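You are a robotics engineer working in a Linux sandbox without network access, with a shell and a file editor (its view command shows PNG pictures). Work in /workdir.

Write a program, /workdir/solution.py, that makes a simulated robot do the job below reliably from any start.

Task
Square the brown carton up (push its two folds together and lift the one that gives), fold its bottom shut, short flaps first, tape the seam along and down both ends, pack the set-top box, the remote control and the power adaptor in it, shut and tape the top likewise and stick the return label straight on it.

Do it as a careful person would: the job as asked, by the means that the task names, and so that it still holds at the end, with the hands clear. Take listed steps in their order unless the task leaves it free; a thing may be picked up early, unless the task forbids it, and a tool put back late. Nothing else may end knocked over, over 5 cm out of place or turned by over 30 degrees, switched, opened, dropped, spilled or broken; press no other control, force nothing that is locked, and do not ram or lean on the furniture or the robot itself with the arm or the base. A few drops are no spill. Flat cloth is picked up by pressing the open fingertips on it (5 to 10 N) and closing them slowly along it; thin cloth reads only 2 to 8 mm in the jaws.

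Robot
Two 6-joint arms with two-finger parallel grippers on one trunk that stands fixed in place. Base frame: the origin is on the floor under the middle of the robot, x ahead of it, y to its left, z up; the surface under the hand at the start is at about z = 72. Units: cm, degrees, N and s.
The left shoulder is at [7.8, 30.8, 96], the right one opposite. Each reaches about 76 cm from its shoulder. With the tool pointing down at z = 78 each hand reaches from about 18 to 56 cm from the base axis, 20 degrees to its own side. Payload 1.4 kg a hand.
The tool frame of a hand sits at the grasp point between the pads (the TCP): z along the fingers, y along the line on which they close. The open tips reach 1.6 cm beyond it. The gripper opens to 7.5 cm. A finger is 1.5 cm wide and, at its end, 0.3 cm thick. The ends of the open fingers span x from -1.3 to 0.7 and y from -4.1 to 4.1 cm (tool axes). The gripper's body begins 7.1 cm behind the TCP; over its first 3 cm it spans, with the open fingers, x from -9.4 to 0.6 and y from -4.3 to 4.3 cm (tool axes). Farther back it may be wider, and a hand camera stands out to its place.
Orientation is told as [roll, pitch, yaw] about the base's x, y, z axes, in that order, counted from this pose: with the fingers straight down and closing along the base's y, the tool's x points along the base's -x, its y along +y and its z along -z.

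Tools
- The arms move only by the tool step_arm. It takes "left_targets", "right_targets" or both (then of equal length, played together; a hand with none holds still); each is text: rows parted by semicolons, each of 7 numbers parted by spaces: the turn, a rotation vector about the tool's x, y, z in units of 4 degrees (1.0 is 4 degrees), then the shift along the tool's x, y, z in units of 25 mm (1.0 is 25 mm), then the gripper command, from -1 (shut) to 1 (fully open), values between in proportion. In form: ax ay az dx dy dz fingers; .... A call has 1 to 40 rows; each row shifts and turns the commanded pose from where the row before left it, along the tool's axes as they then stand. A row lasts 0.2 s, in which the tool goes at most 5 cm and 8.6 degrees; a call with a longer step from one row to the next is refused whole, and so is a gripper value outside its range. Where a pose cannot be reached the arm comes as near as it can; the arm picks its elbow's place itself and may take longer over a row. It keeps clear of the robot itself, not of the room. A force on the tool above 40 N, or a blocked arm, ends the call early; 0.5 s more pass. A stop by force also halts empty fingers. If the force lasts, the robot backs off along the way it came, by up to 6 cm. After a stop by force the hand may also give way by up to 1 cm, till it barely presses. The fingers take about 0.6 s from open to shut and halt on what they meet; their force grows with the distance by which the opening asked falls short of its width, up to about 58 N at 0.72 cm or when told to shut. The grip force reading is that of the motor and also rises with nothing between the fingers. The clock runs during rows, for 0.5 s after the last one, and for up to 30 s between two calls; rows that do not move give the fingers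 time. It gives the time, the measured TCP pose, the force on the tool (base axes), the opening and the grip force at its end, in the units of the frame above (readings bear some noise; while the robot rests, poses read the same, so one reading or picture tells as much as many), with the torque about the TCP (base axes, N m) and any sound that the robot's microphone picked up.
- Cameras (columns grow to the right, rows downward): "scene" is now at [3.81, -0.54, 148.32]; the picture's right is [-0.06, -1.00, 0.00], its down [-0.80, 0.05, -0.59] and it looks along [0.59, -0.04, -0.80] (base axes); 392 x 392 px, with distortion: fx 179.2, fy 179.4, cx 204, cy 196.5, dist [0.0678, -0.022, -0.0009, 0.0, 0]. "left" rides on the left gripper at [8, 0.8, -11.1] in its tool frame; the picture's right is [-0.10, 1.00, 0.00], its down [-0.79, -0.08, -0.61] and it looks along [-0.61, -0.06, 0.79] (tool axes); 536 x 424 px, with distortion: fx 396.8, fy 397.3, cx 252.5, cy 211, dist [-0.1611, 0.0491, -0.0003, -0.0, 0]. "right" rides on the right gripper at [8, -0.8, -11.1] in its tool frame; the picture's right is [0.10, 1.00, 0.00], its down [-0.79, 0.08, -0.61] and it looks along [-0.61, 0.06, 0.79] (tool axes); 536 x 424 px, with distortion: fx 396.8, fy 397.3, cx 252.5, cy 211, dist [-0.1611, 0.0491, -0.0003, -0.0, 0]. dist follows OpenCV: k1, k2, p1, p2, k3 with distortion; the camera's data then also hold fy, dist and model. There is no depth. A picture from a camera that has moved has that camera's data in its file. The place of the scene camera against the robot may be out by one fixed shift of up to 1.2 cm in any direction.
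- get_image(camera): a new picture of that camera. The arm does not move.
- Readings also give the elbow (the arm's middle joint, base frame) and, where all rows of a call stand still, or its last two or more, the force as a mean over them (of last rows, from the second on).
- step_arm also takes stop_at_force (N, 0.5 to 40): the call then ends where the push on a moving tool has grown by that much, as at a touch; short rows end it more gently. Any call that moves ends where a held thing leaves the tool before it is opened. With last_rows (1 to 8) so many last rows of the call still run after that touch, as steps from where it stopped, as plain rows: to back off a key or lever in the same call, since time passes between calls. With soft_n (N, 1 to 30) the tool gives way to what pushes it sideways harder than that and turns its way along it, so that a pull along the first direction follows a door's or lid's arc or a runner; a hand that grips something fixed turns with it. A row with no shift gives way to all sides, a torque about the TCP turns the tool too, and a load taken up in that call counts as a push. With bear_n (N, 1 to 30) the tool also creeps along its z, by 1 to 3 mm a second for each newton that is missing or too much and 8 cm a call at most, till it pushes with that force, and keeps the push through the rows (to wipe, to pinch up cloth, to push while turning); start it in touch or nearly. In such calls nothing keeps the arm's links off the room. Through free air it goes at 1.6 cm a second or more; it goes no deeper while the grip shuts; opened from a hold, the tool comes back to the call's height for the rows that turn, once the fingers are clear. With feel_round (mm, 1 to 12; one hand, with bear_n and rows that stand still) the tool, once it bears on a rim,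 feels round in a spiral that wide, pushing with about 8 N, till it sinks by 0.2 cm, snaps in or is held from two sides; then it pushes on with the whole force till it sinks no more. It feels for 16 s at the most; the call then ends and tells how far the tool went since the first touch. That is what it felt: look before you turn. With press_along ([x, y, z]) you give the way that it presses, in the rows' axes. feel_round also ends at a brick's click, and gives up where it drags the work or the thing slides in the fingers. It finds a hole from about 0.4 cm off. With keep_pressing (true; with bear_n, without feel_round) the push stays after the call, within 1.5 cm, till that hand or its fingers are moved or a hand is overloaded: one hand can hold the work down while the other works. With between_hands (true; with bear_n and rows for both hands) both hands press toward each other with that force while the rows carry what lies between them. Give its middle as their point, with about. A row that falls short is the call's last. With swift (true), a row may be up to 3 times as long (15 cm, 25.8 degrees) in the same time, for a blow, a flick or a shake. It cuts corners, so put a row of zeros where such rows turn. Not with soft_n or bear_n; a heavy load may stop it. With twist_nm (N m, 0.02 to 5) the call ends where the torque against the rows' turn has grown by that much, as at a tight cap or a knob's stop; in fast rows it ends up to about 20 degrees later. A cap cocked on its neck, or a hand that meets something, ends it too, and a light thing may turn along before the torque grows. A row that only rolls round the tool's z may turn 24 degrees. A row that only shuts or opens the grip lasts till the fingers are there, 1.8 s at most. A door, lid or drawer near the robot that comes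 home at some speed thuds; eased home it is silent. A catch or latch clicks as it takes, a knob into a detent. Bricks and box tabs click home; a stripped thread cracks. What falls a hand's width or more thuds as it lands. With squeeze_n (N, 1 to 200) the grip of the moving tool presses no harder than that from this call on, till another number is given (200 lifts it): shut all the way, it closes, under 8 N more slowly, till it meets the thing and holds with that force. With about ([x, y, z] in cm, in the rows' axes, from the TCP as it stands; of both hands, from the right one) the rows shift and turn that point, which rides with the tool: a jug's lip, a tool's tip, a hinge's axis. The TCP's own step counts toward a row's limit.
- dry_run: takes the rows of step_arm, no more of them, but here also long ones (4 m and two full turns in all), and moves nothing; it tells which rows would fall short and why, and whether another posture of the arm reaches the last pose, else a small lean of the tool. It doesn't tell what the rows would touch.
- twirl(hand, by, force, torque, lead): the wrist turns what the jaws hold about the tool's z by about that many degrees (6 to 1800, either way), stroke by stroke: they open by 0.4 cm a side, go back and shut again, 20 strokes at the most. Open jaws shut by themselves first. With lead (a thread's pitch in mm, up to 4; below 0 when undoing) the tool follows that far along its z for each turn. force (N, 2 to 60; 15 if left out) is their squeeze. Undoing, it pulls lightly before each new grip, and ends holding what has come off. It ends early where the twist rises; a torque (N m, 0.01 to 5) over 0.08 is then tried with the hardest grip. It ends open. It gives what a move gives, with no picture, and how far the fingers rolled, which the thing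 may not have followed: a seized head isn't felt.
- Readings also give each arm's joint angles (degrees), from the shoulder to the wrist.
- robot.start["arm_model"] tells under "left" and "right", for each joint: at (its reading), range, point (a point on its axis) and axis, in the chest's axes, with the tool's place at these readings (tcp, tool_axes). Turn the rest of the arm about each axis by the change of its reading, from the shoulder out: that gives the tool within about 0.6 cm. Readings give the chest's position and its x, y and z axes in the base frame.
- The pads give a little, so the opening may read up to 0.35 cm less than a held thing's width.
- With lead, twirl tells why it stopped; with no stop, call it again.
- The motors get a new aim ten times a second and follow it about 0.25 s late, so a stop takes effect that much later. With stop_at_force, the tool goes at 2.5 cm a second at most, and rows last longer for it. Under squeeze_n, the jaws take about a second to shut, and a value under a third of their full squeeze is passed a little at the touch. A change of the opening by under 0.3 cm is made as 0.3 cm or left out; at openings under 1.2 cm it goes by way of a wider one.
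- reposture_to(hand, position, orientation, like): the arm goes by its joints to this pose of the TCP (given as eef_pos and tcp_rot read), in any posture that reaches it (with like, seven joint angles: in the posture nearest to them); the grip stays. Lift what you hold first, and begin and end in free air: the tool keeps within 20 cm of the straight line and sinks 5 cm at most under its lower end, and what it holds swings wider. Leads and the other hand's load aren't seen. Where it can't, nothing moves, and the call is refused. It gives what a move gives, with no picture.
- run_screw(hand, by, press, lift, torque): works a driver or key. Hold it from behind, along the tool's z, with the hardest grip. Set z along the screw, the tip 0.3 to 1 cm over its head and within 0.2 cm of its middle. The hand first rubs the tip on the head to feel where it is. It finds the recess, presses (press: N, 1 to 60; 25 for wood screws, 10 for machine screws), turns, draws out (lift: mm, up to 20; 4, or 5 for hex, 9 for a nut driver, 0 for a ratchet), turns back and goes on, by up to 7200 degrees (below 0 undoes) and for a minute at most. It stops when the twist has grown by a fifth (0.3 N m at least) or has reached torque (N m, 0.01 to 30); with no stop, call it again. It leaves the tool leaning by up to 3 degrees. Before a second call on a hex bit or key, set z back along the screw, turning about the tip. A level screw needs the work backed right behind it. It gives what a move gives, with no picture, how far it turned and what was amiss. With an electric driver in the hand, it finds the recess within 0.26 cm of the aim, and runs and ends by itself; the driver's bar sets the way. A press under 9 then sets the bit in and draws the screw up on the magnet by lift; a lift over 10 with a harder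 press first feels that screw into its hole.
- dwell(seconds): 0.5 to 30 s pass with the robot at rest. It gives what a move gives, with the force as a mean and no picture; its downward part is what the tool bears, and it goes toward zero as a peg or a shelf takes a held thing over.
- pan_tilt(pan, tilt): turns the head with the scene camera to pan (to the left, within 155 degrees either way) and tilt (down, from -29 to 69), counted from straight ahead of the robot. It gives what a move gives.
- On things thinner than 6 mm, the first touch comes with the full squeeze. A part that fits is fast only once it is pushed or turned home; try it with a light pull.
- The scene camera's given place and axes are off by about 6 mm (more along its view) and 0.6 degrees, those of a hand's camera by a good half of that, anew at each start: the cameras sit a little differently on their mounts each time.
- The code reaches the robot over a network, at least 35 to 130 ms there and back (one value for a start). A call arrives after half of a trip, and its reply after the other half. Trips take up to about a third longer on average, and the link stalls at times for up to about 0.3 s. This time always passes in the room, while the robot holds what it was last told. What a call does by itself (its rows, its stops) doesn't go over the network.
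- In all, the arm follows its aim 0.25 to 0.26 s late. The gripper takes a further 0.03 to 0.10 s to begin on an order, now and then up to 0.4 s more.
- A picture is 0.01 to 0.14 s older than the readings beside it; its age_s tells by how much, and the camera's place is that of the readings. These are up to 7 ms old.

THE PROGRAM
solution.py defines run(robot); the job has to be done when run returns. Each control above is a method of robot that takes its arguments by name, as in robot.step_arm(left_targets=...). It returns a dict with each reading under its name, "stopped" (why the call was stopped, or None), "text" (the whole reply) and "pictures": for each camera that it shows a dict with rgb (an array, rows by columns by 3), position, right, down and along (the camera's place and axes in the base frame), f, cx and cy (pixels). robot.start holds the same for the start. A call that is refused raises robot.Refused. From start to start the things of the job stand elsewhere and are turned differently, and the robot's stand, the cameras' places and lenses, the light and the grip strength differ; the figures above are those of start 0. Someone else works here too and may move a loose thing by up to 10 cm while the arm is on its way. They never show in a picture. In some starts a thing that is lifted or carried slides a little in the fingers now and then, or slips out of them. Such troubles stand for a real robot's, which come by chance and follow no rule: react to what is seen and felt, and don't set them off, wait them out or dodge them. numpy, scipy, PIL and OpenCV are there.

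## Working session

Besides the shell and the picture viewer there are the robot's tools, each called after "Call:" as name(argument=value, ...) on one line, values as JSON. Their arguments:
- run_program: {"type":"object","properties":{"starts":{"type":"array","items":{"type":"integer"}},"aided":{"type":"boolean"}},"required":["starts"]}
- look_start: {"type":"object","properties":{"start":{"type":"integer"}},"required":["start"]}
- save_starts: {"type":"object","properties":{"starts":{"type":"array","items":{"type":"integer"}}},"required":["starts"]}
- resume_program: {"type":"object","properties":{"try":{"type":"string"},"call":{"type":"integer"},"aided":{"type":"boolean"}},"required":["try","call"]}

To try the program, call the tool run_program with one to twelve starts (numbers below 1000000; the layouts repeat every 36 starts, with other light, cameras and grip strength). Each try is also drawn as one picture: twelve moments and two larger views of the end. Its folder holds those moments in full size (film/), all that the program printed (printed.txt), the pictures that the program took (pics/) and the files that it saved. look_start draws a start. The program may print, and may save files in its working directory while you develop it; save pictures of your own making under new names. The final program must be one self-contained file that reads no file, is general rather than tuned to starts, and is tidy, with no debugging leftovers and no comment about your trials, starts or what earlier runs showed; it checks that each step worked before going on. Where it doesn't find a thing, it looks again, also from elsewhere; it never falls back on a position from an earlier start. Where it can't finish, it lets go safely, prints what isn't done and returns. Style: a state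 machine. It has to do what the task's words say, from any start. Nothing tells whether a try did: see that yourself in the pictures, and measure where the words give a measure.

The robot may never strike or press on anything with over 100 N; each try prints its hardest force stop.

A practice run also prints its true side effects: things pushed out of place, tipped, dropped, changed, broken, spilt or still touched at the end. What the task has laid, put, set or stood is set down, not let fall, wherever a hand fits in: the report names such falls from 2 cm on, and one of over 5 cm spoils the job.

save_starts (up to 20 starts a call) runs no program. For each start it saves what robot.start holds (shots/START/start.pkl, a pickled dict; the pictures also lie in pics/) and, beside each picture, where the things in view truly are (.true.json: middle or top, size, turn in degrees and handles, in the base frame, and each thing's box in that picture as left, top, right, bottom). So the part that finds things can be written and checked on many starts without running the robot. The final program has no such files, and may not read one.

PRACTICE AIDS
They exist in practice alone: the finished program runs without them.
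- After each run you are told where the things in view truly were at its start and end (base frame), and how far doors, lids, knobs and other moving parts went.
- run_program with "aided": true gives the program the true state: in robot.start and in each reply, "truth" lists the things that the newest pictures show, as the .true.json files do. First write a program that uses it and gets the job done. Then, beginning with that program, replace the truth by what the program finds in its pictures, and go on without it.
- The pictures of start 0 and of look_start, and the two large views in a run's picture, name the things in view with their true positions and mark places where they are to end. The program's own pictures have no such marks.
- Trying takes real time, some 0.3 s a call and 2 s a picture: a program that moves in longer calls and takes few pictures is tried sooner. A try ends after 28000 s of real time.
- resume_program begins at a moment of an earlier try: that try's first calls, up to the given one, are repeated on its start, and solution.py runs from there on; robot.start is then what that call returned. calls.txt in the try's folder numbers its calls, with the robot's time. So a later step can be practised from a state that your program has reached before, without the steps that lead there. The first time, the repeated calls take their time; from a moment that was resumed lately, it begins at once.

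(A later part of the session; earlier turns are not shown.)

```bash
cd /workdir; cat src/arms.py src/dev.py
```

```text
# ---------------------------------------------------------------- moving the arms

STIFFNESS = vec(78, 78, 78, 10, 10, 10)
FRICTION_LAG = vec(0.25, 0.7, 0.5, 0.45, 0.45, 0.4)
SAFE_LOW, SAFE_HIGH = LIMITS[:, 0] + vec(1, 1, 16, 0.7, 3, 1), LIMITS[:, 1] - vec(1, 1, 1, 0.7, 3, 1)
WIDEST = 7.5


class Load:
    """What a hand holds, in its tool frame: outline, weight and centre of mass."""

    def __init__(self, balls=NOTHING, weight=0.0, middle=TIP):
        self.balls, self.weight, self.middle = balls, weight, middle


class Arms:
    """Moves the soft arms: makes up for the joints' offsets and friction, and bends the command for a wanted push."""

    def __init__(self, robot):
        self.robot, self.reply, self.heard = robot, robot.start, ""
        self.offset = {hand: np.zeros(6) for hand in SIDE}
        self.trim = {hand: np.zeros(6) for hand in SIDE}
        self.load = {hand: Load() for hand in SIDE}
        self.gap = {hand: min(WIDEST, self.opening(hand)) for hand in SIDE}
        self.sent, self.aim, self.lead, self.last_q = {}, {}, {}, {}
        for hand in SIDE:
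            self.resync(hand)

    def reading(self, hand):
        R = Rotation.from_euler("xyz", self.reply[hand + "_tcp_rot"], degrees=True).as_matrix() @ DOWN
        return vec(*self.reply[hand + "_eef_pos"]), R

    def angles(self, hand):
        return solve_arm(hand, *self.reading(hand))[0] + self.offset[hand]

    def now(self, hand):
        return Aim(*arm_pose(hand, self.angles(hand)), self.opening(hand), at=self.aim[hand].at if hand in self.aim else TIP)

    def opening(self, hand):
        return float(self.reply[hand + "_opening"])

    def balls(self, hand):
        return arm_balls(hand, self.now(hand), self.load[hand].balls)

    def resync(self, hand):
        """Takes up the measured pose as the one to go on from."""
        self.sent[hand], self.aim[hand] = self.reading(hand), self.now(hand).but(gap=self.gap[hand])
        self.last_q[hand], self.lead[hand] = self.angles(hand), np.zeros(6)

    def command(self, hand, aim):
        q = np.clip(solve_arm(hand, aim.p, aim.R)[0], SAFE_LOW - 3, SAFE_HIGH + 3)
        self.lead[hand] = np.clip(self.lead[hand] + 2.0 * (q - self.last_q[hand]), -FRICTION_LAG, FRICTION_LAG)
        self.last_q[hand] = q
        bend, load = 0.0, self.load[hand]
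        if aim.push.any() or load.weight:
            torque = np.cross(aim.R @ aim.at, aim.push) + np.cross(aim.R @ load.middle, load.weight * Z)
            wrench = 0.01 * np.r_[np.degrees(aim.push + load.weight * Z), torque]
            bend = np.degrees(jacobian(hand, q).T @ wrench / STIFFNESS)
        return arm_pose(hand, np.clip(q - self.offset[hand] + self.lead[hand] + self.trim[hand] + bend, SAFE_LOW, SAFE_HIGH))

    def play(self, steps, **options):
        """Runs equally long lists of aims; False if the robot stopped early."""
        rows = {hand: [] for hand in steps}
        for aims in zip(*steps.values()):
            goal = {hand: self.command(hand, aim) for hand, aim in zip(steps, aims)}
            parts = max(math.ceil(max(norm(p - self.sent[hand][0]) / 4.8, norm(rotvec(self.sent[hand][1].T @ R)) / 8.3, 0.1))
                        for hand, (p, R) in goal.items())
            for hand, aim in zip(steps, aims):
                (p0, R0), (p, R) = self.sent[hand], goal[hand]
                if aim.gap is not None:
                    self.gap[hand] = aim.gap
                spin = rotvec(R0.T @ R) / parts
                for k in range(parts):
                    shift = (R0 @ from_rotvec(spin * k)).T @ (p - p0) / parts
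                    rows[hand].append(" ".join("%.5f" % v for v in (*spin / 4, *shift / 2.5, 2 * self.gap[hand] / WIDEST - 1)))
                self.sent[hand], self.aim[hand] = (p, R), aim.but(gap=self.gap[hand])
        for first in range(0, len(next(iter(rows.values()))), 40):
            targets = {hand + "_targets": "; ".join(r[first:first + 40]) for hand, r in rows.items()}
            self.reply = self.robot.step_arm(**targets, **options)
            self.heard += "".join(line for line in self.reply["text"].splitlines() if "heard" in line)
            if self.reply["stopped"] or "out of reach" in self.reply["text"]:
                for hand in steps:
                    self.resync(hand)
                return False
        return True

    def move(self, ways, speed=3.0, spin=7.0, hold=0, **options):
        """Straight moves through one or more aims for each hand; speed and spin are those of one row."""
        ways = {hand: way if isinstance(way, list) else [way] for hand, way in ways.items()}
        steps, before = {hand: [] for hand in ways}, dict(self.aim)
        for aims in zip(*ways.values()):
            count = max(math.ceil(max(norm(aim.p - before[hand].p) / speed, norm(rotvec(before[hand].R.T @ aim.R)) / spin,
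                                      norm(aim.push - before[hand].push) / 3.0, 0.1)) for hand, aim in zip(ways, aims))
            for hand, aim in zip(ways, aims):
                steps[hand] += [before[hand].towards(aim, k / count) for k in range(1, count + 1)]
                before[hand] = aim
        return self.play({hand: s + s[-1:] * hold for hand, s in steps.items()}, **options)

    def swing_steps(self, hand, way, goal, speed=4.0):
        """The aims of a move by the joints, with a short halt at each corner."""
        steps, q0 = [], self.last_q[hand]
        for q1 in way:
            poses = [arm_pose(hand, q0 + (q1 - q0) * k / 8) for k in range(9)]
            count = math.ceil(8 / speed * max(max(norm(p1 - p0), norm(rotvec(R0.T @ R1)) / 1.9, 0.01)
                                              for (p0, R0), (p1, R1) in zip(poses, poses[1:])))
            steps += [Aim(*arm_pose(hand, q0 + (q1 - q0) * min(k / count, 1))) for k in range(1, count + 2)]
            q0 = q1
        return steps[:-1] + [goal]

    def settle(self, *hands, tolerance=0.2, tries=3):
        """Corrects what is left between the aims and the measured poses, in free air."""
        for _ in range(tries):
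            off = [hand for hand in hands if norm(self.now(hand).point - self.aim[hand].point) > tolerance]
            if not off:
                return
            for hand in off:
                error = np.clip(self.last_q[hand] - self.angles(hand), -3, 3)
                wanted = np.where(np.abs(error) > 0.12, np.sign(error) * FRICTION_LAG, self.lead[hand])
                turned = np.abs(wanted - self.lead[hand]) > FRICTION_LAG
                self.trim[hand] = np.clip(self.trim[hand] + np.where(turned, 0.6, 0.9) * error, -4, 4)
                self.lead[hand] = np.where(turned, 0.6 * wanted, self.lead[hand])
            self.play({hand: [self.aim[hand]] for hand in off})

    def grip(self, hand, gap, **options):
        return self.play({hand: [self.aim[hand].but(gap=gap)] * 4}, **options)

    def dwell(self, seconds):
        self.reply = self.robot.dwell(seconds=seconds)

    def travel(self, goals, blocks):
        """Swings the hands to their aims, round the blocks and round each other."""
        stands = {hand: self.balls(hand) for hand in SIDE}
        steps = {}
        for hand, goal in goals.items():
            held, other = self.load[hand].balls, stands[OTHER[hand]]
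            start = self.aim[hand].but(gap=self.opening(hand))
            way = find_way(hand, start, goal.but(gap=start.gap), lambda aim: room(hand, aim, blocks, held=held, other=other))
            steps[hand] = self.swing_steps(hand, way, goal)
            stands[hand] = arm_balls(hand, goal, held)
        longest = max(map(len, steps.values()))
        together = {hand: s + s[-1:] * (longest - len(s)) for hand, s in steps.items()}
        if len(steps) == 2 and all(apart(*(arm_balls(hand, together[hand][k], self.load[hand].balls) for hand in SIDE)) > 5
                                   for k in range(0, longest, 2)):
            arrived = self.play(together)
        else:
            arrived = all(self.play({hand: s}) for hand, s in steps.items())
        if not arrived:
            raise Trouble("an arm was stopped on its way")


import pickle, base64, time, io, zlib
np.set_printoptions(precision=2, suppress=True, linewidth=200)
def f1(v): return ' '.join('%.1f' % x for x in np.ravel(v))
def to_rpy(R): return Rotation.from_matrix(R @ DOWN).as_euler("xyz", degrees=True)
def frame(T):
    g = lambda n: T.get('brown carton ' + n if n else 'brown carton')
    u = next(vec(*g(n)['axis']) * s for n, s in (('back bottom flap', 1), ('front bottom flap', -1), ('back top flap', -1), ('front top flap', 1)) if g(n))
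    v = next(-vec(*g(n)['axis']) for n in ('left wall', 'back wall', 'right wall') if g(n))
    u = unit(u); v = unit(v - (v @ u) * u); w = np.cross(u, v)
    cs = [vec(*g(n)['centre']) + o for n, o in (('left wall', 10.85 * u), ('right wall', -10.85 * u)) if g(n)] or [vec(*g(n)['centre']) + o for n, o in (('back wall', -7.6 * w), ('', 7.6 * w)) if g(n)]
    return np.mean(cs, 0), u, v, w
class Spy:
    def __init__(s, robot, n=0): s._r, s.n, s.start, s.T, s.log = robot, n, robot.start, {}, []
    def __getattr__(s, k):
        f = getattr(s._r, k)
        def g(*a, **kw):
            s.n += 1; r = f(*a, **kw)
            if r.get('truth'): s.T = {t['name']: t for t in r['truth']}; s.log.append((s.n, s.T))
            if r.get('stopped'): print('STOP', s.n, r['stopped'])
            for l in r.get('text', '').split('\n'):
                if 'out of reach' in l or 'heard' in l: print('  #%d' % s.n, l[:90])
            s.last = r
            return r
        return g
class Plain(pickle.Pickler):
    def reducer_override(s, o):
        if isinstance(o, Spy): return str, ('ROBOT',)
        if type(o).__module__ == Aim.__module__ and not isinstance(o, type) and hasattr(o, '__dict__') and not callable(o): return dict, ({'__cls': type(o).__name__, '__d': o.__dict__},)
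        return NotImplemented
def revive(o, robot, seen=None):
    seen = {} if seen is None else seen
    if isinstance(o, str) and o == 'ROBOT': return robot
    if isinstance(o, dict):
        if '__cls' in o:
            if id(o) not in seen:
                seen[id(o)] = x = object.__new__(globals()[o['__cls']]); x.__dict__.update(revive(o['__d'], robot, seen))
            return seen[id(o)]
        return {k: revive(v, robot, seen) for k, v in o.items()}
    if isinstance(o, (list, tuple)): return type(o)(revive(v, robot, seen) for v in o)
    return o
RESUME = []
```

```bash
cd /workdir; cat src/things.py src/eyes.py
```

```text
# ---------------------------------------------------------------- the things of the job

def sheet(x0, x1, half_width, z0, z1):
    return [(x0, -half_width, z0), (x1, -half_width, z1), (x1, half_width, z1), (x0, half_width, z0)]


def neutral(view):
    """Grey, black and white, as against the green table and the brown card."""
    shade = 1 - ramp(view.light, 0.15, 0.55)
    pinkness, warmth = view.pinkness + 0.06 * shade, view.warmth - 0.14 * shade
    return ramp(pinkness, 0.03, 0.075) * ramp(-warmth, -0.11, -0.06) * ramp(view.warmth, -0.22, -0.15)


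def white_look(view, point):
    """Printed white near a point, lit or in shadow: neutral and about as bright as the brightest thing close by."""
    def square(size):
        return np.ones((2 * round(0.5 * size * view.focal[0] / norm(point - view.at)) + 1,) * 2)

    light = cv2.morphologyEx(view.light, cv2.MORPH_CLOSE, square(0.8))
    likeness = neutral(view) * ramp(light / (cv2.dilate(light, square(2.5)) + 0.01), 0.6, 0.8) * ramp(light, 0.55, 0.8)
    return Look(view, likeness, np.log(light + 0.1) + 3 * view.pinkness)


class Thing:
    """A thing on the table: where it stands, its outline and bulk in its own frame, and how it looks."""

    name, yaws, spread, height = "", range(0, 180, 6), (2.0, 2.0, 8.0), TABLE

    def __init__(self, at=(50, -15, 0), yaw=0.0):
        self.at, self.yaw, self.known = level(at), yaw, False

    @property
    def R(self):
        return turn(Z, self.yaw)

    def but(self, **changes):
        other = copy.copy(self)
        vars(other).update(changes)
        return other

    def shifted(self, numbers):
        """A copy, changed by the numbers of a fit."""
        return self.but(at=self.at + level(numbers), yaw=self.yaw + numbers[2])

    def outline(self):
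        return np.concatenate([block.faces() for block in self.bulk()])

    def faces(self):
        return self.at + self.outline() @ self.R.T

    def blocks(self):
        return [block.placed(self.at, self.R) for block in self.bulk()]

    def way_from(self, other):
        """How far its corners lie from those of another placing."""
        return float(np.linalg.norm(self.faces() - other.faces(), axis=-1).max())


class Card(Thing):
    name = "carton"

    def look(self, view):
        return Look(view, ramp(view.warmth, 0.12, 0.19) * ramp(view.redness, 0.075, 0.115), view.warm)


class FlatCarton(Card):
    """Its x runs from the fold that stays down to the fold that gives."""

    yaws, height = range(-170, 10, 3), 73.0

    def outline(self):
        return np.array([sheet(-18.5, -3.5, 11.9, 72.75, 73.27), sheet(-3.5, 18.5, 12.4, 73.3, 73.3),
                         sheet(-18.5, 3.5, 12.4, 72.35, 72.35), sheet(3.5, 18.5, 11.9, 72.35, 72.85)])

    def bulk(self):
        return [Block.between((-18.5, -12.4, TABLE), (18.5, 12.4, 73.3))]


class Carton(Card):
    """The squared carton. Its x runs along the seams; each tumble takes it a quarter turn away from the robot.

    The flaps of the end that is up, or comes up next, are told in the order -x, +x, near, far: 0 is open, 90 shut."""

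    LENGTH, WIDTH, DEPTH, SHORT_FLAP, LONG_FLAP = 22.1, 15.6, 9.6, 7.1, 7.6
    MIDDLES = (79.8, 84.45, 79.8, 77.15)
    OUTWARD = (-X, X, Y, -Y)

    def __init__(self, at, yaw):
        super().__init__(at, yaw)
        self.tumbles, self.skew, self.flaps, self.spread = 0, 0.0, np.zeros(4), (2.0, 2.0, 6.0, 12.0)

    yaws = property(lambda self: self.yaw + np.arange(-40, 41, 5.0))
    height = property(lambda self: self.MIDDLES[self.tumbles])
    centre = property(lambda self: level(self.at, self.height))
    rim = property(lambda self: self.centre + self.DEPTH / 2 * Z)
    along = property(lambda self: heading(self.yaw))
    away = property(lambda self: heading(self.yaw - 90))

    def shifted(self, numbers):
        other = super().shifted(numbers)
        if len(numbers) > 3 and self.tumbles == 0:
            other.skew = self.skew + numbers[3]
        return other

    def outline(self):
        half, faces = vec(self.LENGTH, self.WIDTH, self.DEPTH) / 2, []
        for k, out in enumerate(self.OUTWARD):
            edge, side = half * out, half * np.cross(Z, out)
            faces.append([edge - side - half * Z, edge + side - half * Z, edge + side + half * Z, edge - side + half * Z])
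            for up, angle in ((Z, self.flaps[k]), (-Z, 0 if self.tumbles < 2 else 90)):
                cos, sin, _ = heading(angle)
                hinge, flap = edge + half * up + 0.2 * sin * up, (self.SHORT_FLAP if k < 2 else self.LONG_FLAP) * (cos * up - sin * out)
                faces.append([hinge - side, hinge + side, hinge + side + flap, hinge - side + flap])
        faces = np.array(faces) @ turn(X, -90 * (1 - self.tumbles % 2)).T
        cos, sin, _ = heading(self.skew)
        return faces @ np.array([X, Y, (sin, 0, cos)]) + (self.height - half[1] * (1 - cos)) * Z

    def bulk(self):
        corners = self.outline().reshape(-1, 3)
        return [Block.between(corners.min(0), corners.max(0))]

    def hinge(self, k):
        """The middle of a flap's hinge, the way out over its wall, and the flap's length."""
        out = self.R @ self.OUTWARD[k]
        return self.rim + out * (self.LENGTH if k < 2 else self.WIDTH) / 2, out, self.SHORT_FLAP if k < 2 else self.LONG_FLAP


class Item(Thing):
    """One of the things to pack: a box, known by its top face."""

    size, jut, weight, floor = vec(0, 0, 0), 0.0, 1.0, TABLE

    @property
    def height(self):
        return self.floor + self.size[2]

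    def outline(self):
        length, width = self.size[:2] / 2
        return np.array([sheet(-length, length, width, self.height, self.height)])

    def bulk(self):
        return [Block((self.floor + self.size[2] / 2) * Z, self.size + 2 * self.jut * X)]

    def look(self, view):
        return Look(view, neutral(view), view.pinkness)


class SetTopBox(Item):
    name, size, weight = "set-top box", vec(11, 5.6, 2.8), 1.5

    def look(self, view):
        return Look(view, neutral(view) * ramp(-view.light, -1.05, -0.8), view.pinkness - 0.2 * view.light)


class Remote(Item):
    name, size, weight = "remote control", vec(13.5, 3.8, 2), 0.8


class Adaptor(Item):
    """Its prongs jut out of one end."""

    name, size, jut, weight = "power adaptor", vec(6.2, 4.2, 3), 1.7, 0.8

    def look(self, view):
        return white_look(view, level(self.at, self.height))


class Gun(Thing):
    """The tape gun on its side; its x runs from the handle to the roller."""

    name, yaws, height, spread = "tape gun", range(-90, 90, 4), 75.5, (2.0, 2.0, 5.0)
    BALLS = np.array([*[(a, -1.7, 0, 1.8) for a in range(-14, -1, 2)], (9, -2.5, 0, 3.2), (13.5, -4.5, 0, 2.7),
                      *[(*(vec(4.1, 1.1, z) + 4.2 * heading(a)), 1.1) for a in range(0, 360, 30) for z in (-1.8, 1.8)]])
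    MIDDLE = 74.9

    def outline(self):
        hub = [np.array(sheet(-3.4, 3.4, 1.4, 77.4, 77.4)) @ turn(Z, a).T + (4.1, 1.1, 0) for a in range(0, 180, 45)]
        return np.r_[Block((-7.8, -1.85, self.MIDDLE), (12.8, 2.1, 2.6)).faces(), hub]

    def bulk(self):
        return [Block((-8.3, -1.7, self.MIDDLE), (14, 2.6, 3)), Block((4.1, 1.1, self.MIDDLE), (10.4, 10.4, 5.8)),
                Block((11.5, -3.2, self.MIDDLE), (8, 6.5, 5.8))]

    def look(self, view):
        return Look(view, ramp(-view.warmth, 0.15, 0.3), -view.warm)


class Feeder(Thing):
    """Stands for the label on the feeder; its x runs from the label's free end into the feeder."""

    name, yaws, height, spread = "label feeder", range(-90, 90, 4), 79.5, (2.0, 2.0, 5.0)

    def outline(self):
        return np.array([sheet(-5, 5, 3, self.height, self.height)])

    def bulk(self):
        return [Block.between((-2.9, -6, TABLE), (9.2, 6, self.height))]

    def look(self, view):
        return white_look(view, level(self.at, self.height))


class Table:
    """The edges of the table and the leaflet that stands at its back."""

    def __init__(self, view):
        spots = plan_spots(TABLE)
        green = view.open & (np.abs(view.pinkness) < 0.05) & (np.abs(view.warmth) < 0.05) & (view.light > 0.55)
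        top = spots[patches(plan(view, green, TABLE), 100)]
        self.front, self.right = np.percentile(top[:, :2], 0.1, axis=0)
        self.back, self.left = np.percentile(top[:, :2], 99.9, axis=0)
        paper = plan(view, neutral(view) * (view.light > 0.6) * view.open, TABLE)
        paper = spots[patches(paper * (self.inside(spots) > 0.5) * (spots[..., 0] > self.front + 38), 150)]
        foot = paper[paper[:, 0] < paper[:, 0].min() + 8]
        self.leaflet = Block.between((foot[:, 0].min() - 0.5, foot[:, 1].min() - 1, TABLE), (120, foot[:, 1].max() + 1, 104))

    def inside(self, points):
        """How far points lie within the edges."""
        x, y = points[..., 0], points[..., 1]
        return np.min([x - self.front, self.back - x, self.left - y, y - self.right], 0)


def patches(image, area):
    """The patches of a plan that cover at least so many square centimetres."""
    mask = cv2.morphologyEx((image > 0.5).astype(np.uint8), cv2.MORPH_OPEN, np.ones((4, 4)))
    _, labels, stats, _ = cv2.connectedComponentsWithStats(mask)
    found = (labels > 0) & (stats[labels, cv2.CC_STAT_AREA] * PLAN_STEP ** 2 >= area)
    if not found.any():
        raise Trouble("the table is not in sight")
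    return found


def fitted(thing, looks, reaches=(2.5, 1.5, 1.0, 0.7, 0.5)):
    """The thing, set onto its edges in the looks."""
    def model(numbers):
        faces = thing.shifted(numbers).faces()
        return [look.view.local(faces) for look in looks]

    return thing.shifted(fit_edges(looks, model, thing.spread, reaches, 0.15)[0])


def searched(thing, look, allowed):
    """The thing at the place on the table where it fits a look best."""
    for _ in range(2):
        turned = {yaw: (thing.at, thing.shifted((0, 0, yaw - thing.yaw)).faces()) for yaw in thing.yaws}
        at, yaw = search_plan(look, turned, thing.height, allowed)
        thing = thing.shifted((*(at - thing.at)[:2], yaw - thing.yaw))
    return thing


# ---------------------------------------------------------------- the cameras

class Eyes:
    """Takes pictures and places them in the one frame that the cameras and the arms share."""

    FIX_SPREAD = {"scene": (0.5, 0.5, 0.6, 0.4, 0.4, 0.4), "left": (0.2,) * 3 + (0.25,) * 3, "right": (0.2,) * 3 + (0.25,) * 3}
    OFFSET_SPREAD = (1, 1, 1, 3, 2, 2)

    def __init__(self, arms):
        self.arms, self.mount, self.colour = arms, {}, {}
        self.fix = {camera: np.zeros(6) for camera in self.FIX_SPREAD}
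        for hand in SIDE:
            view, (p, R) = View(arms.robot.start["pictures"][hand]), arms.reading(hand)
            self.mount[hand] = (R.T @ (view.at - p), R.T @ view.R)

    def told(self, camera, view):
        """What the robot tells of a camera's place: the pose itself, or the arm's joint angles."""
        if camera == "scene":
            return view.at, view.R
        at, R = self.mount[camera]
        return solve_arm(camera, view.at - view.R @ R.T @ at, view.R @ R.T)[0]

    def place(self, camera, told, fix, offset):
        if camera == "scene":
            return told[0] + fix[:3], told[1] @ from_rotvec(fix[3:])
        (p, R), (at, mounted) = arm_pose(camera, told + offset), self.mount[camera]
        return p + R @ (at + fix[:3]), R @ mounted @ from_rotvec(fix[3:])

    def picture(self, camera):
        """A view in plain colours with the robot's own parts left out, and what was told of its place."""
        arms = self.arms
        view = View(arms.robot.get_image(camera=camera)["pictures"][camera])
        told = self.told(camera, view)
        view.at, view.R = self.place(camera, told, self.fix[camera], arms.offset.get(camera))
        for hand in SIDE:
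            aim = arms.now(hand)
            parts, held = arm_parts(hand, aim), placed(arms.load[hand].balls, aim.p, aim.R)
            view = view.without(parts[:3], 0.35) if hand == camera else view.without(parts, 0.9)
            view = view.without([held], 0.6)
        return view, told

    def view(self, camera):
        view = self.picture(camera)[0]
        if camera not in self.colour:
            self.learn_colour(camera, [view])
        view.balance(self.colour[camera])
        return view

    def learn_colour(self, camera, views):
        colours = [colour for colour in (view.table_colour() for view in views) if colour is not None]
        if not colours:
            raise Trouble(f"the {camera} camera does not see the table")
        self.colour[camera] = np.median(colours, 0)

    def aim_at(self, hand, target, eye, roll=0.0):
        """The pose of a hand whose camera looks from eye, with the target clear of the fingers."""
        along = unit(target - eye)
        right = unit(np.cross(Z, target - shoulder(hand)))
        right = unit(right - (right @ along) * along)
        camera = turn(along, roll) @ np.column_stack([right, np.cross(along, right), along]) @ turn(X, -9)
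        R = camera @ self.mount[hand][1].T
        return Aim(eye - R @ self.mount[hand][0], R, WIDEST)

    def lookouts(self, hand, target, blocks, count, distances=(27, 40), slopes=(35, 85)):
        """Free poses from which a hand sees the target, as unlike each other as can be."""
        rng, found, other = np.random.default_rng(0), [], self.arms.balls(OTHER[hand])
        for _ in range(4000):
            way, slope = heading(bearing(shoulder(hand) - target) + rng.uniform(-80, 80)), heading(rng.uniform(*slopes))
            aim = self.aim_at(hand, target, target + rng.uniform(*distances) * (slope[0] * way + slope[1] * Z), rng.uniform(-70, 70))
            if margin(hand, aim) > 8 and room(hand, aim, blocks, other=other) > 1.5:
                found.append(aim)
            if len(found) == 8 * count:
                break
        if len(found) < count:
            raise Trouble(f"the {hand} hand finds no place to look from")
        angles, picked = np.array([solve_arm(hand, aim.p, aim.R)[0] for aim in found]), [0]
        while len(picked) < count:
            picked.append(int(cdist(angles, angles[picked]).min(1).argmax()))
        return [found[k] for k in sorted(picked, key=lambda k: angles[k, 5])]

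    def calibrate(self, flat, blocks):
        """Lets both hands look at the flat carton from many sides; finds the joints' offsets and the cameras' errors.

        Returns the carton as it lies in the shared frame, or None if the pictures do not agree."""
        arms, shots = self.arms, [("scene", *self.picture("scene"))]
        for hand in SIDE:
            for aim in self.lookouts(hand, level(flat.at, flat.height), blocks, 8):
                arms.travel({hand: aim}, blocks)
                shots.append((hand, *self.picture(hand)))
            arms.travel({hand: rest_aim(hand)}, blocks)
            self.learn_colour(hand, [view for camera, view, _ in shots if camera == hand])
        shots.append(("scene", *self.picture("scene")))
        for camera, view, _ in shots:
            view.balance(self.colour[camera])
        looks = [flat.look(view) for _, view, _ in shots]
        if fitted(flat, looks[:1]).way_from(fitted(flat, looks[-1:], (4, 3, 2, 1, 0.6))) > 0.6:
            return None

        def unpack(numbers):
            parts = np.split(numbers[3:], 5)
            return dict(zip(self.FIX_SPREAD, parts)), dict(zip(SIDE, parts[3:]))

        def model(numbers):
            (fix, offset), faces = unpack(numbers), flat.shifted(numbers).faces()
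            places = [self.place(camera, told, fix[camera], offset.get(camera)) for camera, _, told in shots]
            return [(faces - at) @ R for at, R in places]

        spread = np.concatenate([(2, 2, 3), *self.FIX_SPREAD.values(), self.OFFSET_SPREAD, self.OFFSET_SPREAD])
        numbers, _, agreeing = fit_edges(looks, model, spread, (6, 5, 4, 3, 2, 1.2, 0.8, 0.6, 0.6), 0.12)
        if min(sum(n >= 12 for n, shot in zip(agreeing, shots) if shot[0] == hand) for hand in SIDE) < 6:
            return None
        self.fix, arms.offset = unpack(numbers)
        for hand in SIDE:
            arms.resync(hand)
        return flat.shifted(numbers)
```

```bash
cd /workdir; cat src/cam.py src/bench.py src/ways.py src/plans.py
```

```text
# ---------------------------------------------------------------- pictures

def ramp(value, low, high):
    return np.clip((value - low) / (high - low), 0, 1)


class View:
    """A picture freed of distortion, with its camera. The columns of R are its right, its down and the line of sight."""

    def __init__(self, picture):
        self.at = np.asarray(picture["position"], float)
        u, _, vt = np.linalg.svd(np.column_stack([picture["right"], picture["down"], picture["along"]]))
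        self.R = u @ vt
        self.focal, self.middle = vec(picture["f"], picture.get("fy", picture["f"])), vec(picture["cx"], picture["cy"])
        K = np.r_[np.c_[np.diag(self.focal), self.middle], [Z]]
        rgb = np.asarray(picture["rgb"], np.float32)
        maps = cv2.initUndistortRectifyMap(K, vec(*picture.get("dist", np.zeros(5))), None, K, rgb.shape[1::-1], cv2.CV_32FC1)
        self.rgb = np.maximum(cv2.remap(rgb, *maps, cv2.INTER_CUBIC), 0)
        self.open = cv2.remap(np.ones(rgb.shape[:2], np.float32), *maps, cv2.INTER_LINEAR) > 0.99

    def local(self, points):
        return (points - self.at) @ self.R

    def pixels(self, local):
        return local[..., :2] / np.maximum(local[..., 2:], 0.5) * self.focal + self.middle

    def project(self, points):
        return self.pixels(self.local(points))

    def rays(self, pixels):
        """Lines of sight in the camera's own axes."""
        return np.concatenate([(pixels - self.middle) / self.focal, np.ones_like(pixels[..., :1])], -1)

    def on_level(self, pixels, z):
        rays = self.rays(np.asarray(pixels, float)) @ self.R.T
        return self.at + rays * (z - self.at[2]) / np.minimum(rays[..., 2:], -1e-3)

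    def shape(self, pixel_groups):
        """Mask of the convex hulls of groups of pixels."""
        mask = np.zeros(self.open.shape, np.uint8)
        for pixels in pixel_groups:
            corners = np.round(16 * np.clip(pixels.reshape(-1, 2), -2000, 2500)).astype(np.int32)
            cv2.fillConvexPoly(mask, cv2.convexHull(corners), 1, shift=4)
        return mask > 0

    def without(self, ball_groups, pad):
        """The same view with all that these bodies cover left out."""
        ring, groups = np.array([heading(a)[:2] for a in range(0, 360, 45)]), []
        for balls in ball_groups:
            local = self.local(balls[:, :3])
            ahead = local[:, 2] > 1.5
            if ahead.any():
                radius = (balls[ahead, 3] + pad) * self.focal[0] / local[ahead, 2]
                groups.append(self.pixels(local[ahead])[:, None] + radius[:, None, None] * ring)
        rest = copy.copy(self)
        rest.open = self.open & ~self.shape(groups)
        return rest

    def table_colour(self):
        """The colour of the lit table top: the greenest that is common where the table must be."""
        rows, cols = np.indices(self.open.shape)
        spot = self.on_level(np.stack([cols, rows], -1), TABLE)
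        rgb = cv2.GaussianBlur(self.rgb, (0, 0), 1) + 1
        colours = rgb[self.open & (rgb[..., 1] > 50) & (np.abs(spot[..., :2] - (56, -22)) < (20, 34)).all(-1)]
        if len(colours) < 300:
            return None
        redness = np.log(colours[:, 0] / colours[:, 1])
        steps = np.arange(-0.5, 0.5, 0.01)
        counts = np.array([(np.abs(redness - step) < 0.025).sum() for step in steps])
        first = int(np.argmax(counts > 0.2 * counts.max()))
        colours = colours[np.abs(redness - steps[first + counts[first:first + 8].argmax()]) < 0.03]
        return np.median(colours[colours[:, 1] >= np.median(colours[:, 1])], 0)

    def balance(self, table_colour):
        """Works out the colour measures, in which the lit table is a neutral 1."""
        self.rgb = self.rgb / table_colour.astype(np.float32)
        r, g, b = np.moveaxis(cv2.GaussianBlur(self.rgb, (0, 0), 0.5), -1, 0)
        self.light, self.warm = (r + g + b) / 3, r - b
        self.warmth, self.redness = (r - b) / (r + b + 0.12), (r - g) / (r + g + 0.12)
        self.pinkness = (r + b - 2 * g) / (2 * g + 0.12)


def sample(image, pixels):
    pixels = pixels.astype(np.float32)
    return cv2.remap(image.astype(np.float32), pixels[..., 0], pixels[..., 1], cv2.INTER_LINEAR)


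class Look:
    """How a kind of thing shows in a view: how like it each pixel is, and a measure that steps at its edge."""

    def __init__(self, view, likeness, contrast):
        self.view, self.likeness, self.contrast = view, likeness.astype(np.float32), contrast
        self.votes = np.where(view.open, 2 * self.likeness - 1, 0).astype(np.float32)

    def cover(self, faces):
        return self.view.shape(self.view.project(faces))

    def score(self, faces):
        """The votes within an outline, in square centimetres."""
        return float(self.votes[self.cover(faces)].sum() * (np.median(self.view.local(faces)[..., 2]) / self.view.focal[0]) ** 2)

    def agreement(self, faces):
        """Which share of an outline is in sight, and how well it is filled by the thing and only just."""
        inside = self.cover(faces)
        width = 2 * max(2, round(0.08 * math.sqrt(inside.sum()))) + 1
        ring = (cv2.dilate(inside.astype(np.uint8), np.ones((width, width))) > 0) & ~inside & self.view.open
        seen = inside & self.view.open
        filled = self.likeness[seen].sum() / (seen.sum() + self.likeness[ring].sum() + 1)
        return seen.sum() / (inside.sum() + 1), float(filled)

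    def edges(self, faces, reach, shares):
        """For points on the outline of faces (camera axes): which are usable, their normals and the edge's pixels."""
        view = self.view
        points = edge_points(faces, shares)
        pixels = view.pixels(points)
        along = view.pixels(points + 0.01 * (np.roll(faces, -1, 1) - faces)[:, :, None]) - pixels
        normals = along[..., ::-1] * (1, -1) / (np.linalg.norm(along, axis=-1, keepdims=True) + 1e-9)
        inward = view.pixels(points + 0.01 * (faces.mean(1)[:, None, None] - points)) - pixels
        normals *= -np.sign((normals * inward).sum(-1, keepdims=True))
        pixels, normals = pixels.reshape(-1, 2), normals.reshape(-1, 2)
        usable = ~pierces(view.rays(pixels + 0.3 * normals), faces) & (points[..., 2].ravel() > 3)
        offsets = np.arange(-reach - 3, reach + 3.1, 0.5)
        lines = pixels[:, None] + offsets[:, None] * normals[:, None]
        like, contrast, seen = (sample(image, lines) for image in (self.likeness, self.contrast, view.open))
        window = lambda image, a, b: sum(image[:, 6 + k:len(offsets) - 6 + k] for k in range(a, b + 1)) / (b - a + 1)
        step = np.maximum(window(contrast, -3, -1) - window(contrast, 1, 3), 0)
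        gate = ramp(window(like, -6, -2) - window(like, 2, 6), 0.15, 0.6) * (window(seen, -6, 6) > 0.99)
        strength = step * gate / (1 + (offsets[6:-6] / reach) ** 2)
        peak = strength.argmax(1)
        near = np.abs(np.arange(strength.shape[1]) - peak[:, None]) <= 3
        found = (near * step ** 3 * offsets[6:-6]).sum(1) / ((near * step ** 3).sum(1) + 1e-12)
        usable &= (gate[np.arange(len(peak)), peak] > 0.5) & (strength.max(1) > 0.01) & (seen[:, len(offsets) // 2] > 0.99)
        return usable, normals[usable], (pixels + found[:, None] * normals)[usable]


def edge_points(faces, shares):
    return faces[:, :, None] + shares[:, None] * (np.roll(faces, -1, 1) - faces)[:, :, None]


def pierces(rays, faces):
    """Whether rays from the origin go through any of the parallelograms."""
    frames = np.stack([faces[:, 0], faces[:, 1] - faces[:, 0], faces[:, 3] - faces[:, 0]], -1)
    k = np.einsum("fij,nj->nfi", np.linalg.pinv(frames), rays)
    return ((k[..., 1:] > 0) & (k[..., 1:] < k[..., :1])).all(-1).any(1)


def fit_edges(looks, model, spread, reaches, noise, start=None):
    """Fits numbers, each about 0 with its spread, so that the outlines of model(numbers) lie on the looks' edges.

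    The model gives faces in each camera's axes. Reach and noise are in cm at the thing. Returns the numbers,
    how uncertain they still are, and for each look how many edge points agree."""
    spread, shares = np.asarray(spread, float), np.linspace(0.06, 0.94, 9)
    x = np.zeros(len(spread)) if start is None else start / spread
    for reach in reaches:
        faces = model(x * spread)
        scales = [look.view.focal[0] / np.median(f[..., 2]) for look, f in zip(looks, faces)]
        edges = [look.edges(f, max(2, round(reach * scale)), shares) for look, f, scale in zip(looks, faces, scales)]

        def misses(x):
            return [((look.view.pixels(edge_points(f, shares).reshape(-1, 3)[usable]) - target) * normals).sum(1) / scale
                    for look, f, scale, (usable, normals, target) in zip(looks, model(x * spread), scales, edges)]

        parts = misses(x)
        miss = np.concatenate(parts)
        slope = np.array([np.concatenate(misses(x + 1e-3 * e)) - miss for e in np.eye(len(x))]).T / 1e-3
        share = np.concatenate([np.full(len(part), 8 / max(len(part), 20)) for part in parts]) / noise ** 2
        step = np.zeros(len(x))
        for width in (2 * reach, reach / 2, reach / 4, reach / 5):
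            weight = share / (1 + ((miss + slope @ step) / width) ** 2) ** 2
            normal = slope.T @ (weight[:, None] * slope) + np.eye(len(x))
            step = -np.linalg.solve(normal, slope.T @ (weight * miss) + x)
        x = x + step
    return x * spread, np.sqrt(np.diag(np.linalg.inv(normal))) * spread, [int((np.abs(m) < 0.35).sum()) for m in misses(x)]


PLAN_CORNER, PLAN_STEP, PLAN_SHAPE = vec(100, 45, 0), 0.4, (220, 320)


def plan_spots(z):
    """The places that the pixels of a plan of the table stand for."""
    rows, cols = np.indices(PLAN_SHAPE)
    return level(PLAN_CORNER, z) - PLAN_STEP * (rows[..., None] * X + cols[..., None] * Y)


def plan(view, image, z):
    return sample(image, view.project(plan_spots(z)))


def search_plan(look, outlines, z, allowed):
    """Where on the table an outline fits best. The outlines are faces about a middle: {yaw: (middle, faces)}."""
    view, best = look.view, (-np.inf, None, None)
    votes = plan(view, look.votes, z)
    for yaw, (middle, faces) in outlines.items():
        spots = (level(middle, z) - view.on_level(view.project(faces), z))[..., 1::-1] / PLAN_STEP
        half = int(np.abs(spots).max()) + 5
        inside = np.zeros((2 * half + 1,) * 2, np.uint8)
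        for face in spots:
            cv2.fillConvexPoly(inside, np.round(16 * (face + half)).astype(np.int32), 1, shift=4)
        pattern = 1.5 * inside - 0.5 * cv2.dilate(inside, np.ones((7, 7)))
        score = np.where(allowed, cv2.filter2D(votes, -1, pattern, borderType=cv2.BORDER_CONSTANT), -np.inf)
        row, col = np.unravel_index(score.argmax(), score.shape)
        if score[row, col] > best[0]:
            best = (score[row, col], PLAN_CORNER - PLAN_STEP * vec(row, col, 0), float(yaw))
    return best[1:]


# ---------------------------------------------------------------- knowing where things are

class Moved(Trouble):
    """A thing is no longer where it was when the move was planned."""


class Bench:
    """What is known of the table and the things on it, and the ways to look at them and get to them."""

    def __init__(self, robot):
        self.arms = Arms(robot)
        self.eyes = Eyes(self.arms)
        self.table, self.carton, self.gun, self.feeder = None, FlatCarton(), Gun(), Feeder()
        self.items = [SetTopBox(), Remote(), Adaptor()]

    def things(self):
        return [self.carton, self.gun, self.feeder, *(item for item in self.items if item.floor == TABLE)]

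    def obstacles(self, *but):
        if self.table is None:
            return [Block.between((0, -200, 0), (200, 200, TABLE + 10))]
        beyond = Block.between((self.table.front + 5, -200, 0), (200, self.table.right - 8, TABLE + 14))
        return [TABLE_TOP, self.table.leaflet, beyond] + [b for thing in self.things() if thing not in but for b in thing.blocks()]

    def rest(self, *hands):
        self.arms.travel({hand: rest_aim(hand) for hand in hands or SIDE}, self.obstacles())

    def looks(self, thing, views):
        """How a thing shows in views, with the other things that could be taken for it left out."""
        if isinstance(thing, Card):
            others = [self.gun.blocks()[1]] if self.gun.known else []
        else:
            others = [block for other in self.things() if other.known and other is not thing for block in other.blocks()
                      if not isinstance(other, FlatCarton)]
        if isinstance(thing, (Item, Feeder)):
            others.append(self.table.leaflet)
        return [thing.look(view.without([block.balls(50) for block in others], 0.2)) for view in views]

    def best_fit(self, guesses, views):
        """Of some guesses at a thing, the one that fits the views best, near its place or anywhere; and how well."""
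        allowed, found = self.table.inside(plan_spots(TABLE)) > -1, []
        for guess in guesses:
            starts = [guess] * guess.known + [searched(guess, look, allowed) for look in self.looks(guess, views[:1])]
            for k, start in enumerate(starts):
                if k == 0 or start.way_from(guess) > 2:
                    looks = self.looks(guess, views) if start.way_from(guess) < 15 else [start.look(l.view) for l in self.looks(guess, views)]
                    thing = fitted(start, looks)
                    seen, filled = np.array([look.agreement(thing.faces()) for look in looks]).T
                    found.append((sum(look.score(thing.faces()) for look in looks), seen @ filled / max(seen.sum(), 0.5), thing))
        return max(found, key=lambda entry: entry[0])[:0:-1]

    def locate(self, thing, views):
        """Brings what is known of a thing up to date; tells how far it was off."""
        found, quality = self.best_fit([thing], views)
        if quality < 0.5:
            raise Trouble(f"the {thing.name} is not to be seen")
        way = found.way_from(thing)
        vars(thing).update(vars(found), known=True)
        return way

    def views(self, *hands):
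        return [self.eyes.view(camera) for camera in ("scene", *hands)]

    def come_to(self, thing, aims, but=()):
        """Brings the hands to their aims near a thing and looks once more at it."""
        self.arms.travel(aims, self.obstacles(*but))
        if self.locate(thing, self.views(*aims)) > 2.5:
            raise Moved(f"the {thing.name} has been moved")

    def frames(self, options, trials, blocks, enough=1.2):
        """For each hand the first tool frame with enough room, else the best; and the room that is left.

        trials(hand, R) lists the aims of a move, each with the blocks that the fingertips touch then."""
        chosen, stands, least = {}, itertools.repeat(None), np.inf
        for hand, frames in options.items():
            chosen[hand], spare = best_of(frames, lambda R: (room(hand, aim, blocks, touched, other=other)
                                                             for (aim, touched), other in zip(trials(hand, R), stands)), enough)
            stands, least = [arm_balls(hand, aim) for aim, _ in trials(hand, chosen[hand])], min(least, spare)
        return chosen, least


# ---------------------------------------------------------------- the ways of the hands round the carton

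def leaning(out, angle, side=X, side_angle=0.0):
    """The way of fingers that point down, with the wrist leant towards out and towards side."""
    return unit(-Z - math.tan(math.radians(angle)) * out - math.tan(math.radians(side_angle)) * side)


def squaring_aim(hand, flat, pitch, slide, angle, push=0.0, raised=0.0):
    """A fingertip at one fold of the flat carton as the other fold rises by an angle and the whole slides along."""
    along = heading(flat.yaw)
    rise = 15 * heading(angle)
    chord = unit(vec(22, 0, 0) + rise)
    start = flat.at + TABLE * Z + (slide * np.interp(angle, (35, 50, 70, 90, 100), (0, 0.25, 0.58, 0.92, 1)) - 18.5) * along
    lift = np.interp(angle, (20, 35, 90, 112), (0, 0.8, 0.8, 0.3))
    if hand == "left":
        lean, tip = np.interp(angle, (50, 70, 90, 112), (30, 35, 45, 52)), start - 0.3 * along + (0.3 + lift) * Z
        force = push * chord[0] * along + (push * chord[1] if lift else -3 * (push > 0)) * Z
    else:
        lean, tip = np.interp(angle, (114, 137), (20, 8)), start + (22.5 + rise[0]) * along + max(rise[1] + lift - 0.4, 0.1) * Z
        force = -push * (chord[0] * along + chord[1] * Z)
    R = turn(Z, flat.yaw + 90) @ turn(X, -lean) @ turn(Y, -pitch) @ DOWN
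    return tip_at(tip + raised * Z, R, push=force)


def clamp_aim(hand, R, spot, half, push=0.0):
    """A fingertip on an end wall. A spot is the point between the tips and the carton's yaw; R is told for a yaw of 0."""
    out = SIDE[hand] * heading(spot[1])
    return tip_at(spot[0] + half * out, turn(Z, spot[1]) @ R, push=-push * out)


def tumble_spots(carton, to, yaw):
    """The way of the fingertips that tips the carton over its far edge, to land at a place and yaw."""
    near, height, far, beyond = ((3.3, 4.5, 12.4, 7.8), (4.5, 11.0, 7.8, 12.4), (3.0, 4.5, 5.2, 7.8))[carton.tumbles]
    along, away = heading(yaw), heading(yaw - 90)
    spots = [(level(carton.at, TABLE + height) - near * carton.away, carton.yaw)]
    first, last = level(carton.at, TABLE) + far * carton.away, level(to, TABLE) - beyond * away
    for angle in (20, 40, 55, 70, 80, 92):
        share = min(1, angle / 55)
        now = carton.yaw + share * (yaw - carton.yaw)
        lever = turn(heading(now), angle) @ (height * Z - (near + far) * heading(now - 90))
        spots.append((first + share * (last - first) + lever - 0.3 * (angle > 50) * Z, now))
    return spots


def flap_aim(carton, k, R, angle, off=0.0, push=0.0):
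    """A fingertip on the outer face of a flap, near its free edge."""
    hinge, out, length = carton.hinge(k)
    cos, sin, _ = heading(angle)
    normal = cos * out + sin * Z
    thickness = 0.25 + 0.8 * abs(R[:, 0] @ normal) + 0.3 * abs(R[:, 1] @ normal)
    return tip_at(hinge + (length - 1.8) * (cos * Z - sin * out) + (off + thickness) * normal, R, push=-push * normal)


def flap_block(carton, k, angle, inward):
    """A flap, made thicker on its inner or its outer side."""
    hinge, out, length = carton.hinge(k)
    cos, sin, _ = heading(angle)
    R = np.column_stack([cos * out + sin * Z, np.cross(Z, out), cos * Z - sin * out])
    return Block(hinge + R @ (-1 if inward else 0.7, 0, length / 2), (2, carton.WIDTH if k < 2 else carton.LENGTH, length), R)


ROLLER, HANDLE = vec(14.15, -5.1, 0), vec(-5, -1.7, -0.3)
GUN_GRASP = axes(leaning(-X, 15), X)
GUN_BALLS = placed(Gun.BALLS, -GUN_GRASP.T @ HANDLE, GUN_GRASP.T)
TAPE_START = ((-15, 0, -10, 0, 0), (-12.4, 0, -10, 4, 0), (-12.4, 4.8, -10, 4, 0), (-12, 6.3, -10, 1, 0), (-11, 6.6, -8, 0, 0),
              (-10.3, 6.3, -8, 0, 2), (-10, 6.3, -8, 0, 5), (1, 6.3, 0, 0, 6))
TAPE_END = ((7, 6.3, 10, 0, 6), (10.8, 6.3, 22, 0, 5), (11, 6.3, 30, 0, 0), (12.6, 5.6, 40, 0, 0), (12.4, 4.5, 45, -2, 0),
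            (12.4, 4.3, 45, -4, 0), (12.4, 0, 47, -4, 0))
TAPE_CUT = ((12.4, 0, 42, -4, 0), (12.4, 0, 37, -4, 0), (12.6, 0, 37, 0, 0), (15, 0.5, 37, 0, 0), (15, 9, 30, 0, 0))


def roller_aim(carton, along, up, lean, forward=0.0, down=0.0):
    """The hand that has the gun's roller at a point from the carton's middle, the handle leant along the seam."""
    cos, sin, _ = heading(lean)
    gun = np.column_stack([-cos * Z - sin * carton.along, sin * Z - cos * carton.along, -carton.away])
    grip, R = gun @ (HANDLE - ROLLER), gun @ GUN_GRASP
    return Aim(carton.centre + along * carton.along + up * Z + grip, R, 0.0, forward * carton.along - down * Z, -R.T @ grip)


def straddle_aim(carton, R, up, push=0.0):
    """Open fingers on both long flaps, by the end of the seam."""
    return tip_at(carton.rim + 8.5 * carton.along + up * Z, R, np.interp(up, (0.7, 3.7), (4.5, 5.5)), -push * Z)


def steady_aim(carton, R, up, push=0.0):
    """A fingertip on the far flap, out of the gun's way."""
    return tip_at(carton.rim + 6 * carton.along + 5.8 * carton.away + (0.4 + up) * Z, R, push=-push * Z)


# ---------------------------------------------------------------- choosing postures

class Planner(Bench):
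    """Chooses the hands' postures for the steps; each plan tells how much room it leaves."""

    def plan_squaring(self, flat):
        """The hands' pitches and how far the carton is to slide."""
        blocks, plans = self.obstacles(self.carton)[1:], []

        def spares(hand, pitch, slide):
            away = 3 * SIDE[hand] * heading(flat.yaw)
            aims = [squaring_aim(hand, flat, pitch, slide, angle) for angle in (0, 112, 70, 137)[:3 if hand == "left" else 4]]
            for aim in aims + [aims[0].but(-0.6 * away), aims[1].but(Z - away * (hand == "left"))]:
                yield min(room(hand, aim, blocks), hand_balls(aim, 3)[:, 2].min() - TABLE + 0.5)

        for slide in (9, 6, 12):
            found = {hand: best_of((0, 10, 20, 30), lambda pitch: spares(hand, pitch, slide), 1.2) for hand in SIDE}
            plans.append(({hand: pitch for hand, (pitch, _) in found.items()}, slide, min(1.2, *(s for _, s in found.values()))))
        return max(plans, key=lambda plan: plan[2])

    def plan_clamp(self, spots):
        def trials(hand, R):
            for k, half, up in [(k, 11.6, 0) for k in (-1, 0, *range(1, len(spots) - 1))] + [(k, 14, up) for k in (0, -1) for up in (0, 6)]:
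                slab = Block(level(spots[k][0], TABLE + 12.5), (Carton.LENGTH, 40, 25), turn(Z, spots[k][1]))
                yield clamp_aim(hand, R, spots[k], half).but(up * Z), [slab]

        point, yaw = spots[0]
        options = {hand: (turn(Z, -yaw) @ R for R in postures(hand, point + 11 * SIDE[hand] * heading(yaw), range(24, 76, 8))
                          if SIDE[hand] * R[:, 2] @ heading(yaw) < -0.3) for hand in SIDE}
        return self.frames(options, trials, self.obstacles(self.carton))

    def plan_folding(self, carton, flaps, deepest):
        """flaps tells which hand folds which flap."""
        def trials(hand, R):
            k = flaps[hand]
            standing = [flap_block(carton, j, 0, False) for j in (2, 3) if k < 2]
            for angle in (deepest, 0, 45, 90):
                hinge, out, _ = carton.hinge(k)
                wall = Block(hinge - 5 * Z - out, (2, carton.WIDTH if k < 2 else carton.LENGTH, 10), turn(Z, bearing(out)))
                yield flap_aim(carton, k, R, angle), [flap_block(carton, k, angle, True), wall, *standing]
            yield flap_aim(carton, k, R, 0, 2.5).but(3 * Z), [flap_block(carton, k, 0, True), *standing]

        options = {hand: [R for R in postures(hand, carton.hinge(k)[0], range(20, 70, 7), (0, 30, -30, 60, -60, 90, -90))
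                          if -0.85 < R[:, 2] @ carton.hinge(k)[1] / -R[2, 2] < -0.3] for hand, k in flaps.items()}
        return self.frames(options, trials, self.obstacles(self.carton))

    def plan_taping(self, carton):
        """The left hand's frames while it straddles the seam and while it steadies the carton."""
        blocks, body = self.obstacles(self.carton, self.gun), [Block(carton.centre, (carton.LENGTH, carton.WIDTH, carton.DEPTH), carton.R)]
        way = [roller_aim(carton, *row) for row in TAPE_START + TAPE_END + TAPE_CUT]
        gun_room = min(min(room("right", aim, blocks, held=GUN_BALLS), room("right", aim, body)) for aim in way)
        stands, half = [arm_balls("right", aim, GUN_BALLS) for aim in way], len(TAPE_START) - 1
        along = carton.along
        options = [axes(leaning(along, pitch, carton.away, side), along) for side in (0, 8, -8) for pitch in (42, 50, 58)]
        straddle, first = best_of(options, lambda R: (room("left", straddle_aim(carton, R, up), blocks, body, other=stands[k])
                                                      for up, k in ((0.5, half), (7, 0), (4, half))), 1.0)
        steady, second = best_of(postures("left", carton.rim, range(36, 76, 8), (0, 30, -30, 60, -60, 90, -90)),
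                                 lambda R: (room("left", steady_aim(carton, R, 0.3), blocks, body, other=stand)
                                            for stand in stands[:half - 1:-2]), 1.2)
        return straddle, steady, (gun_room, first, second)
```

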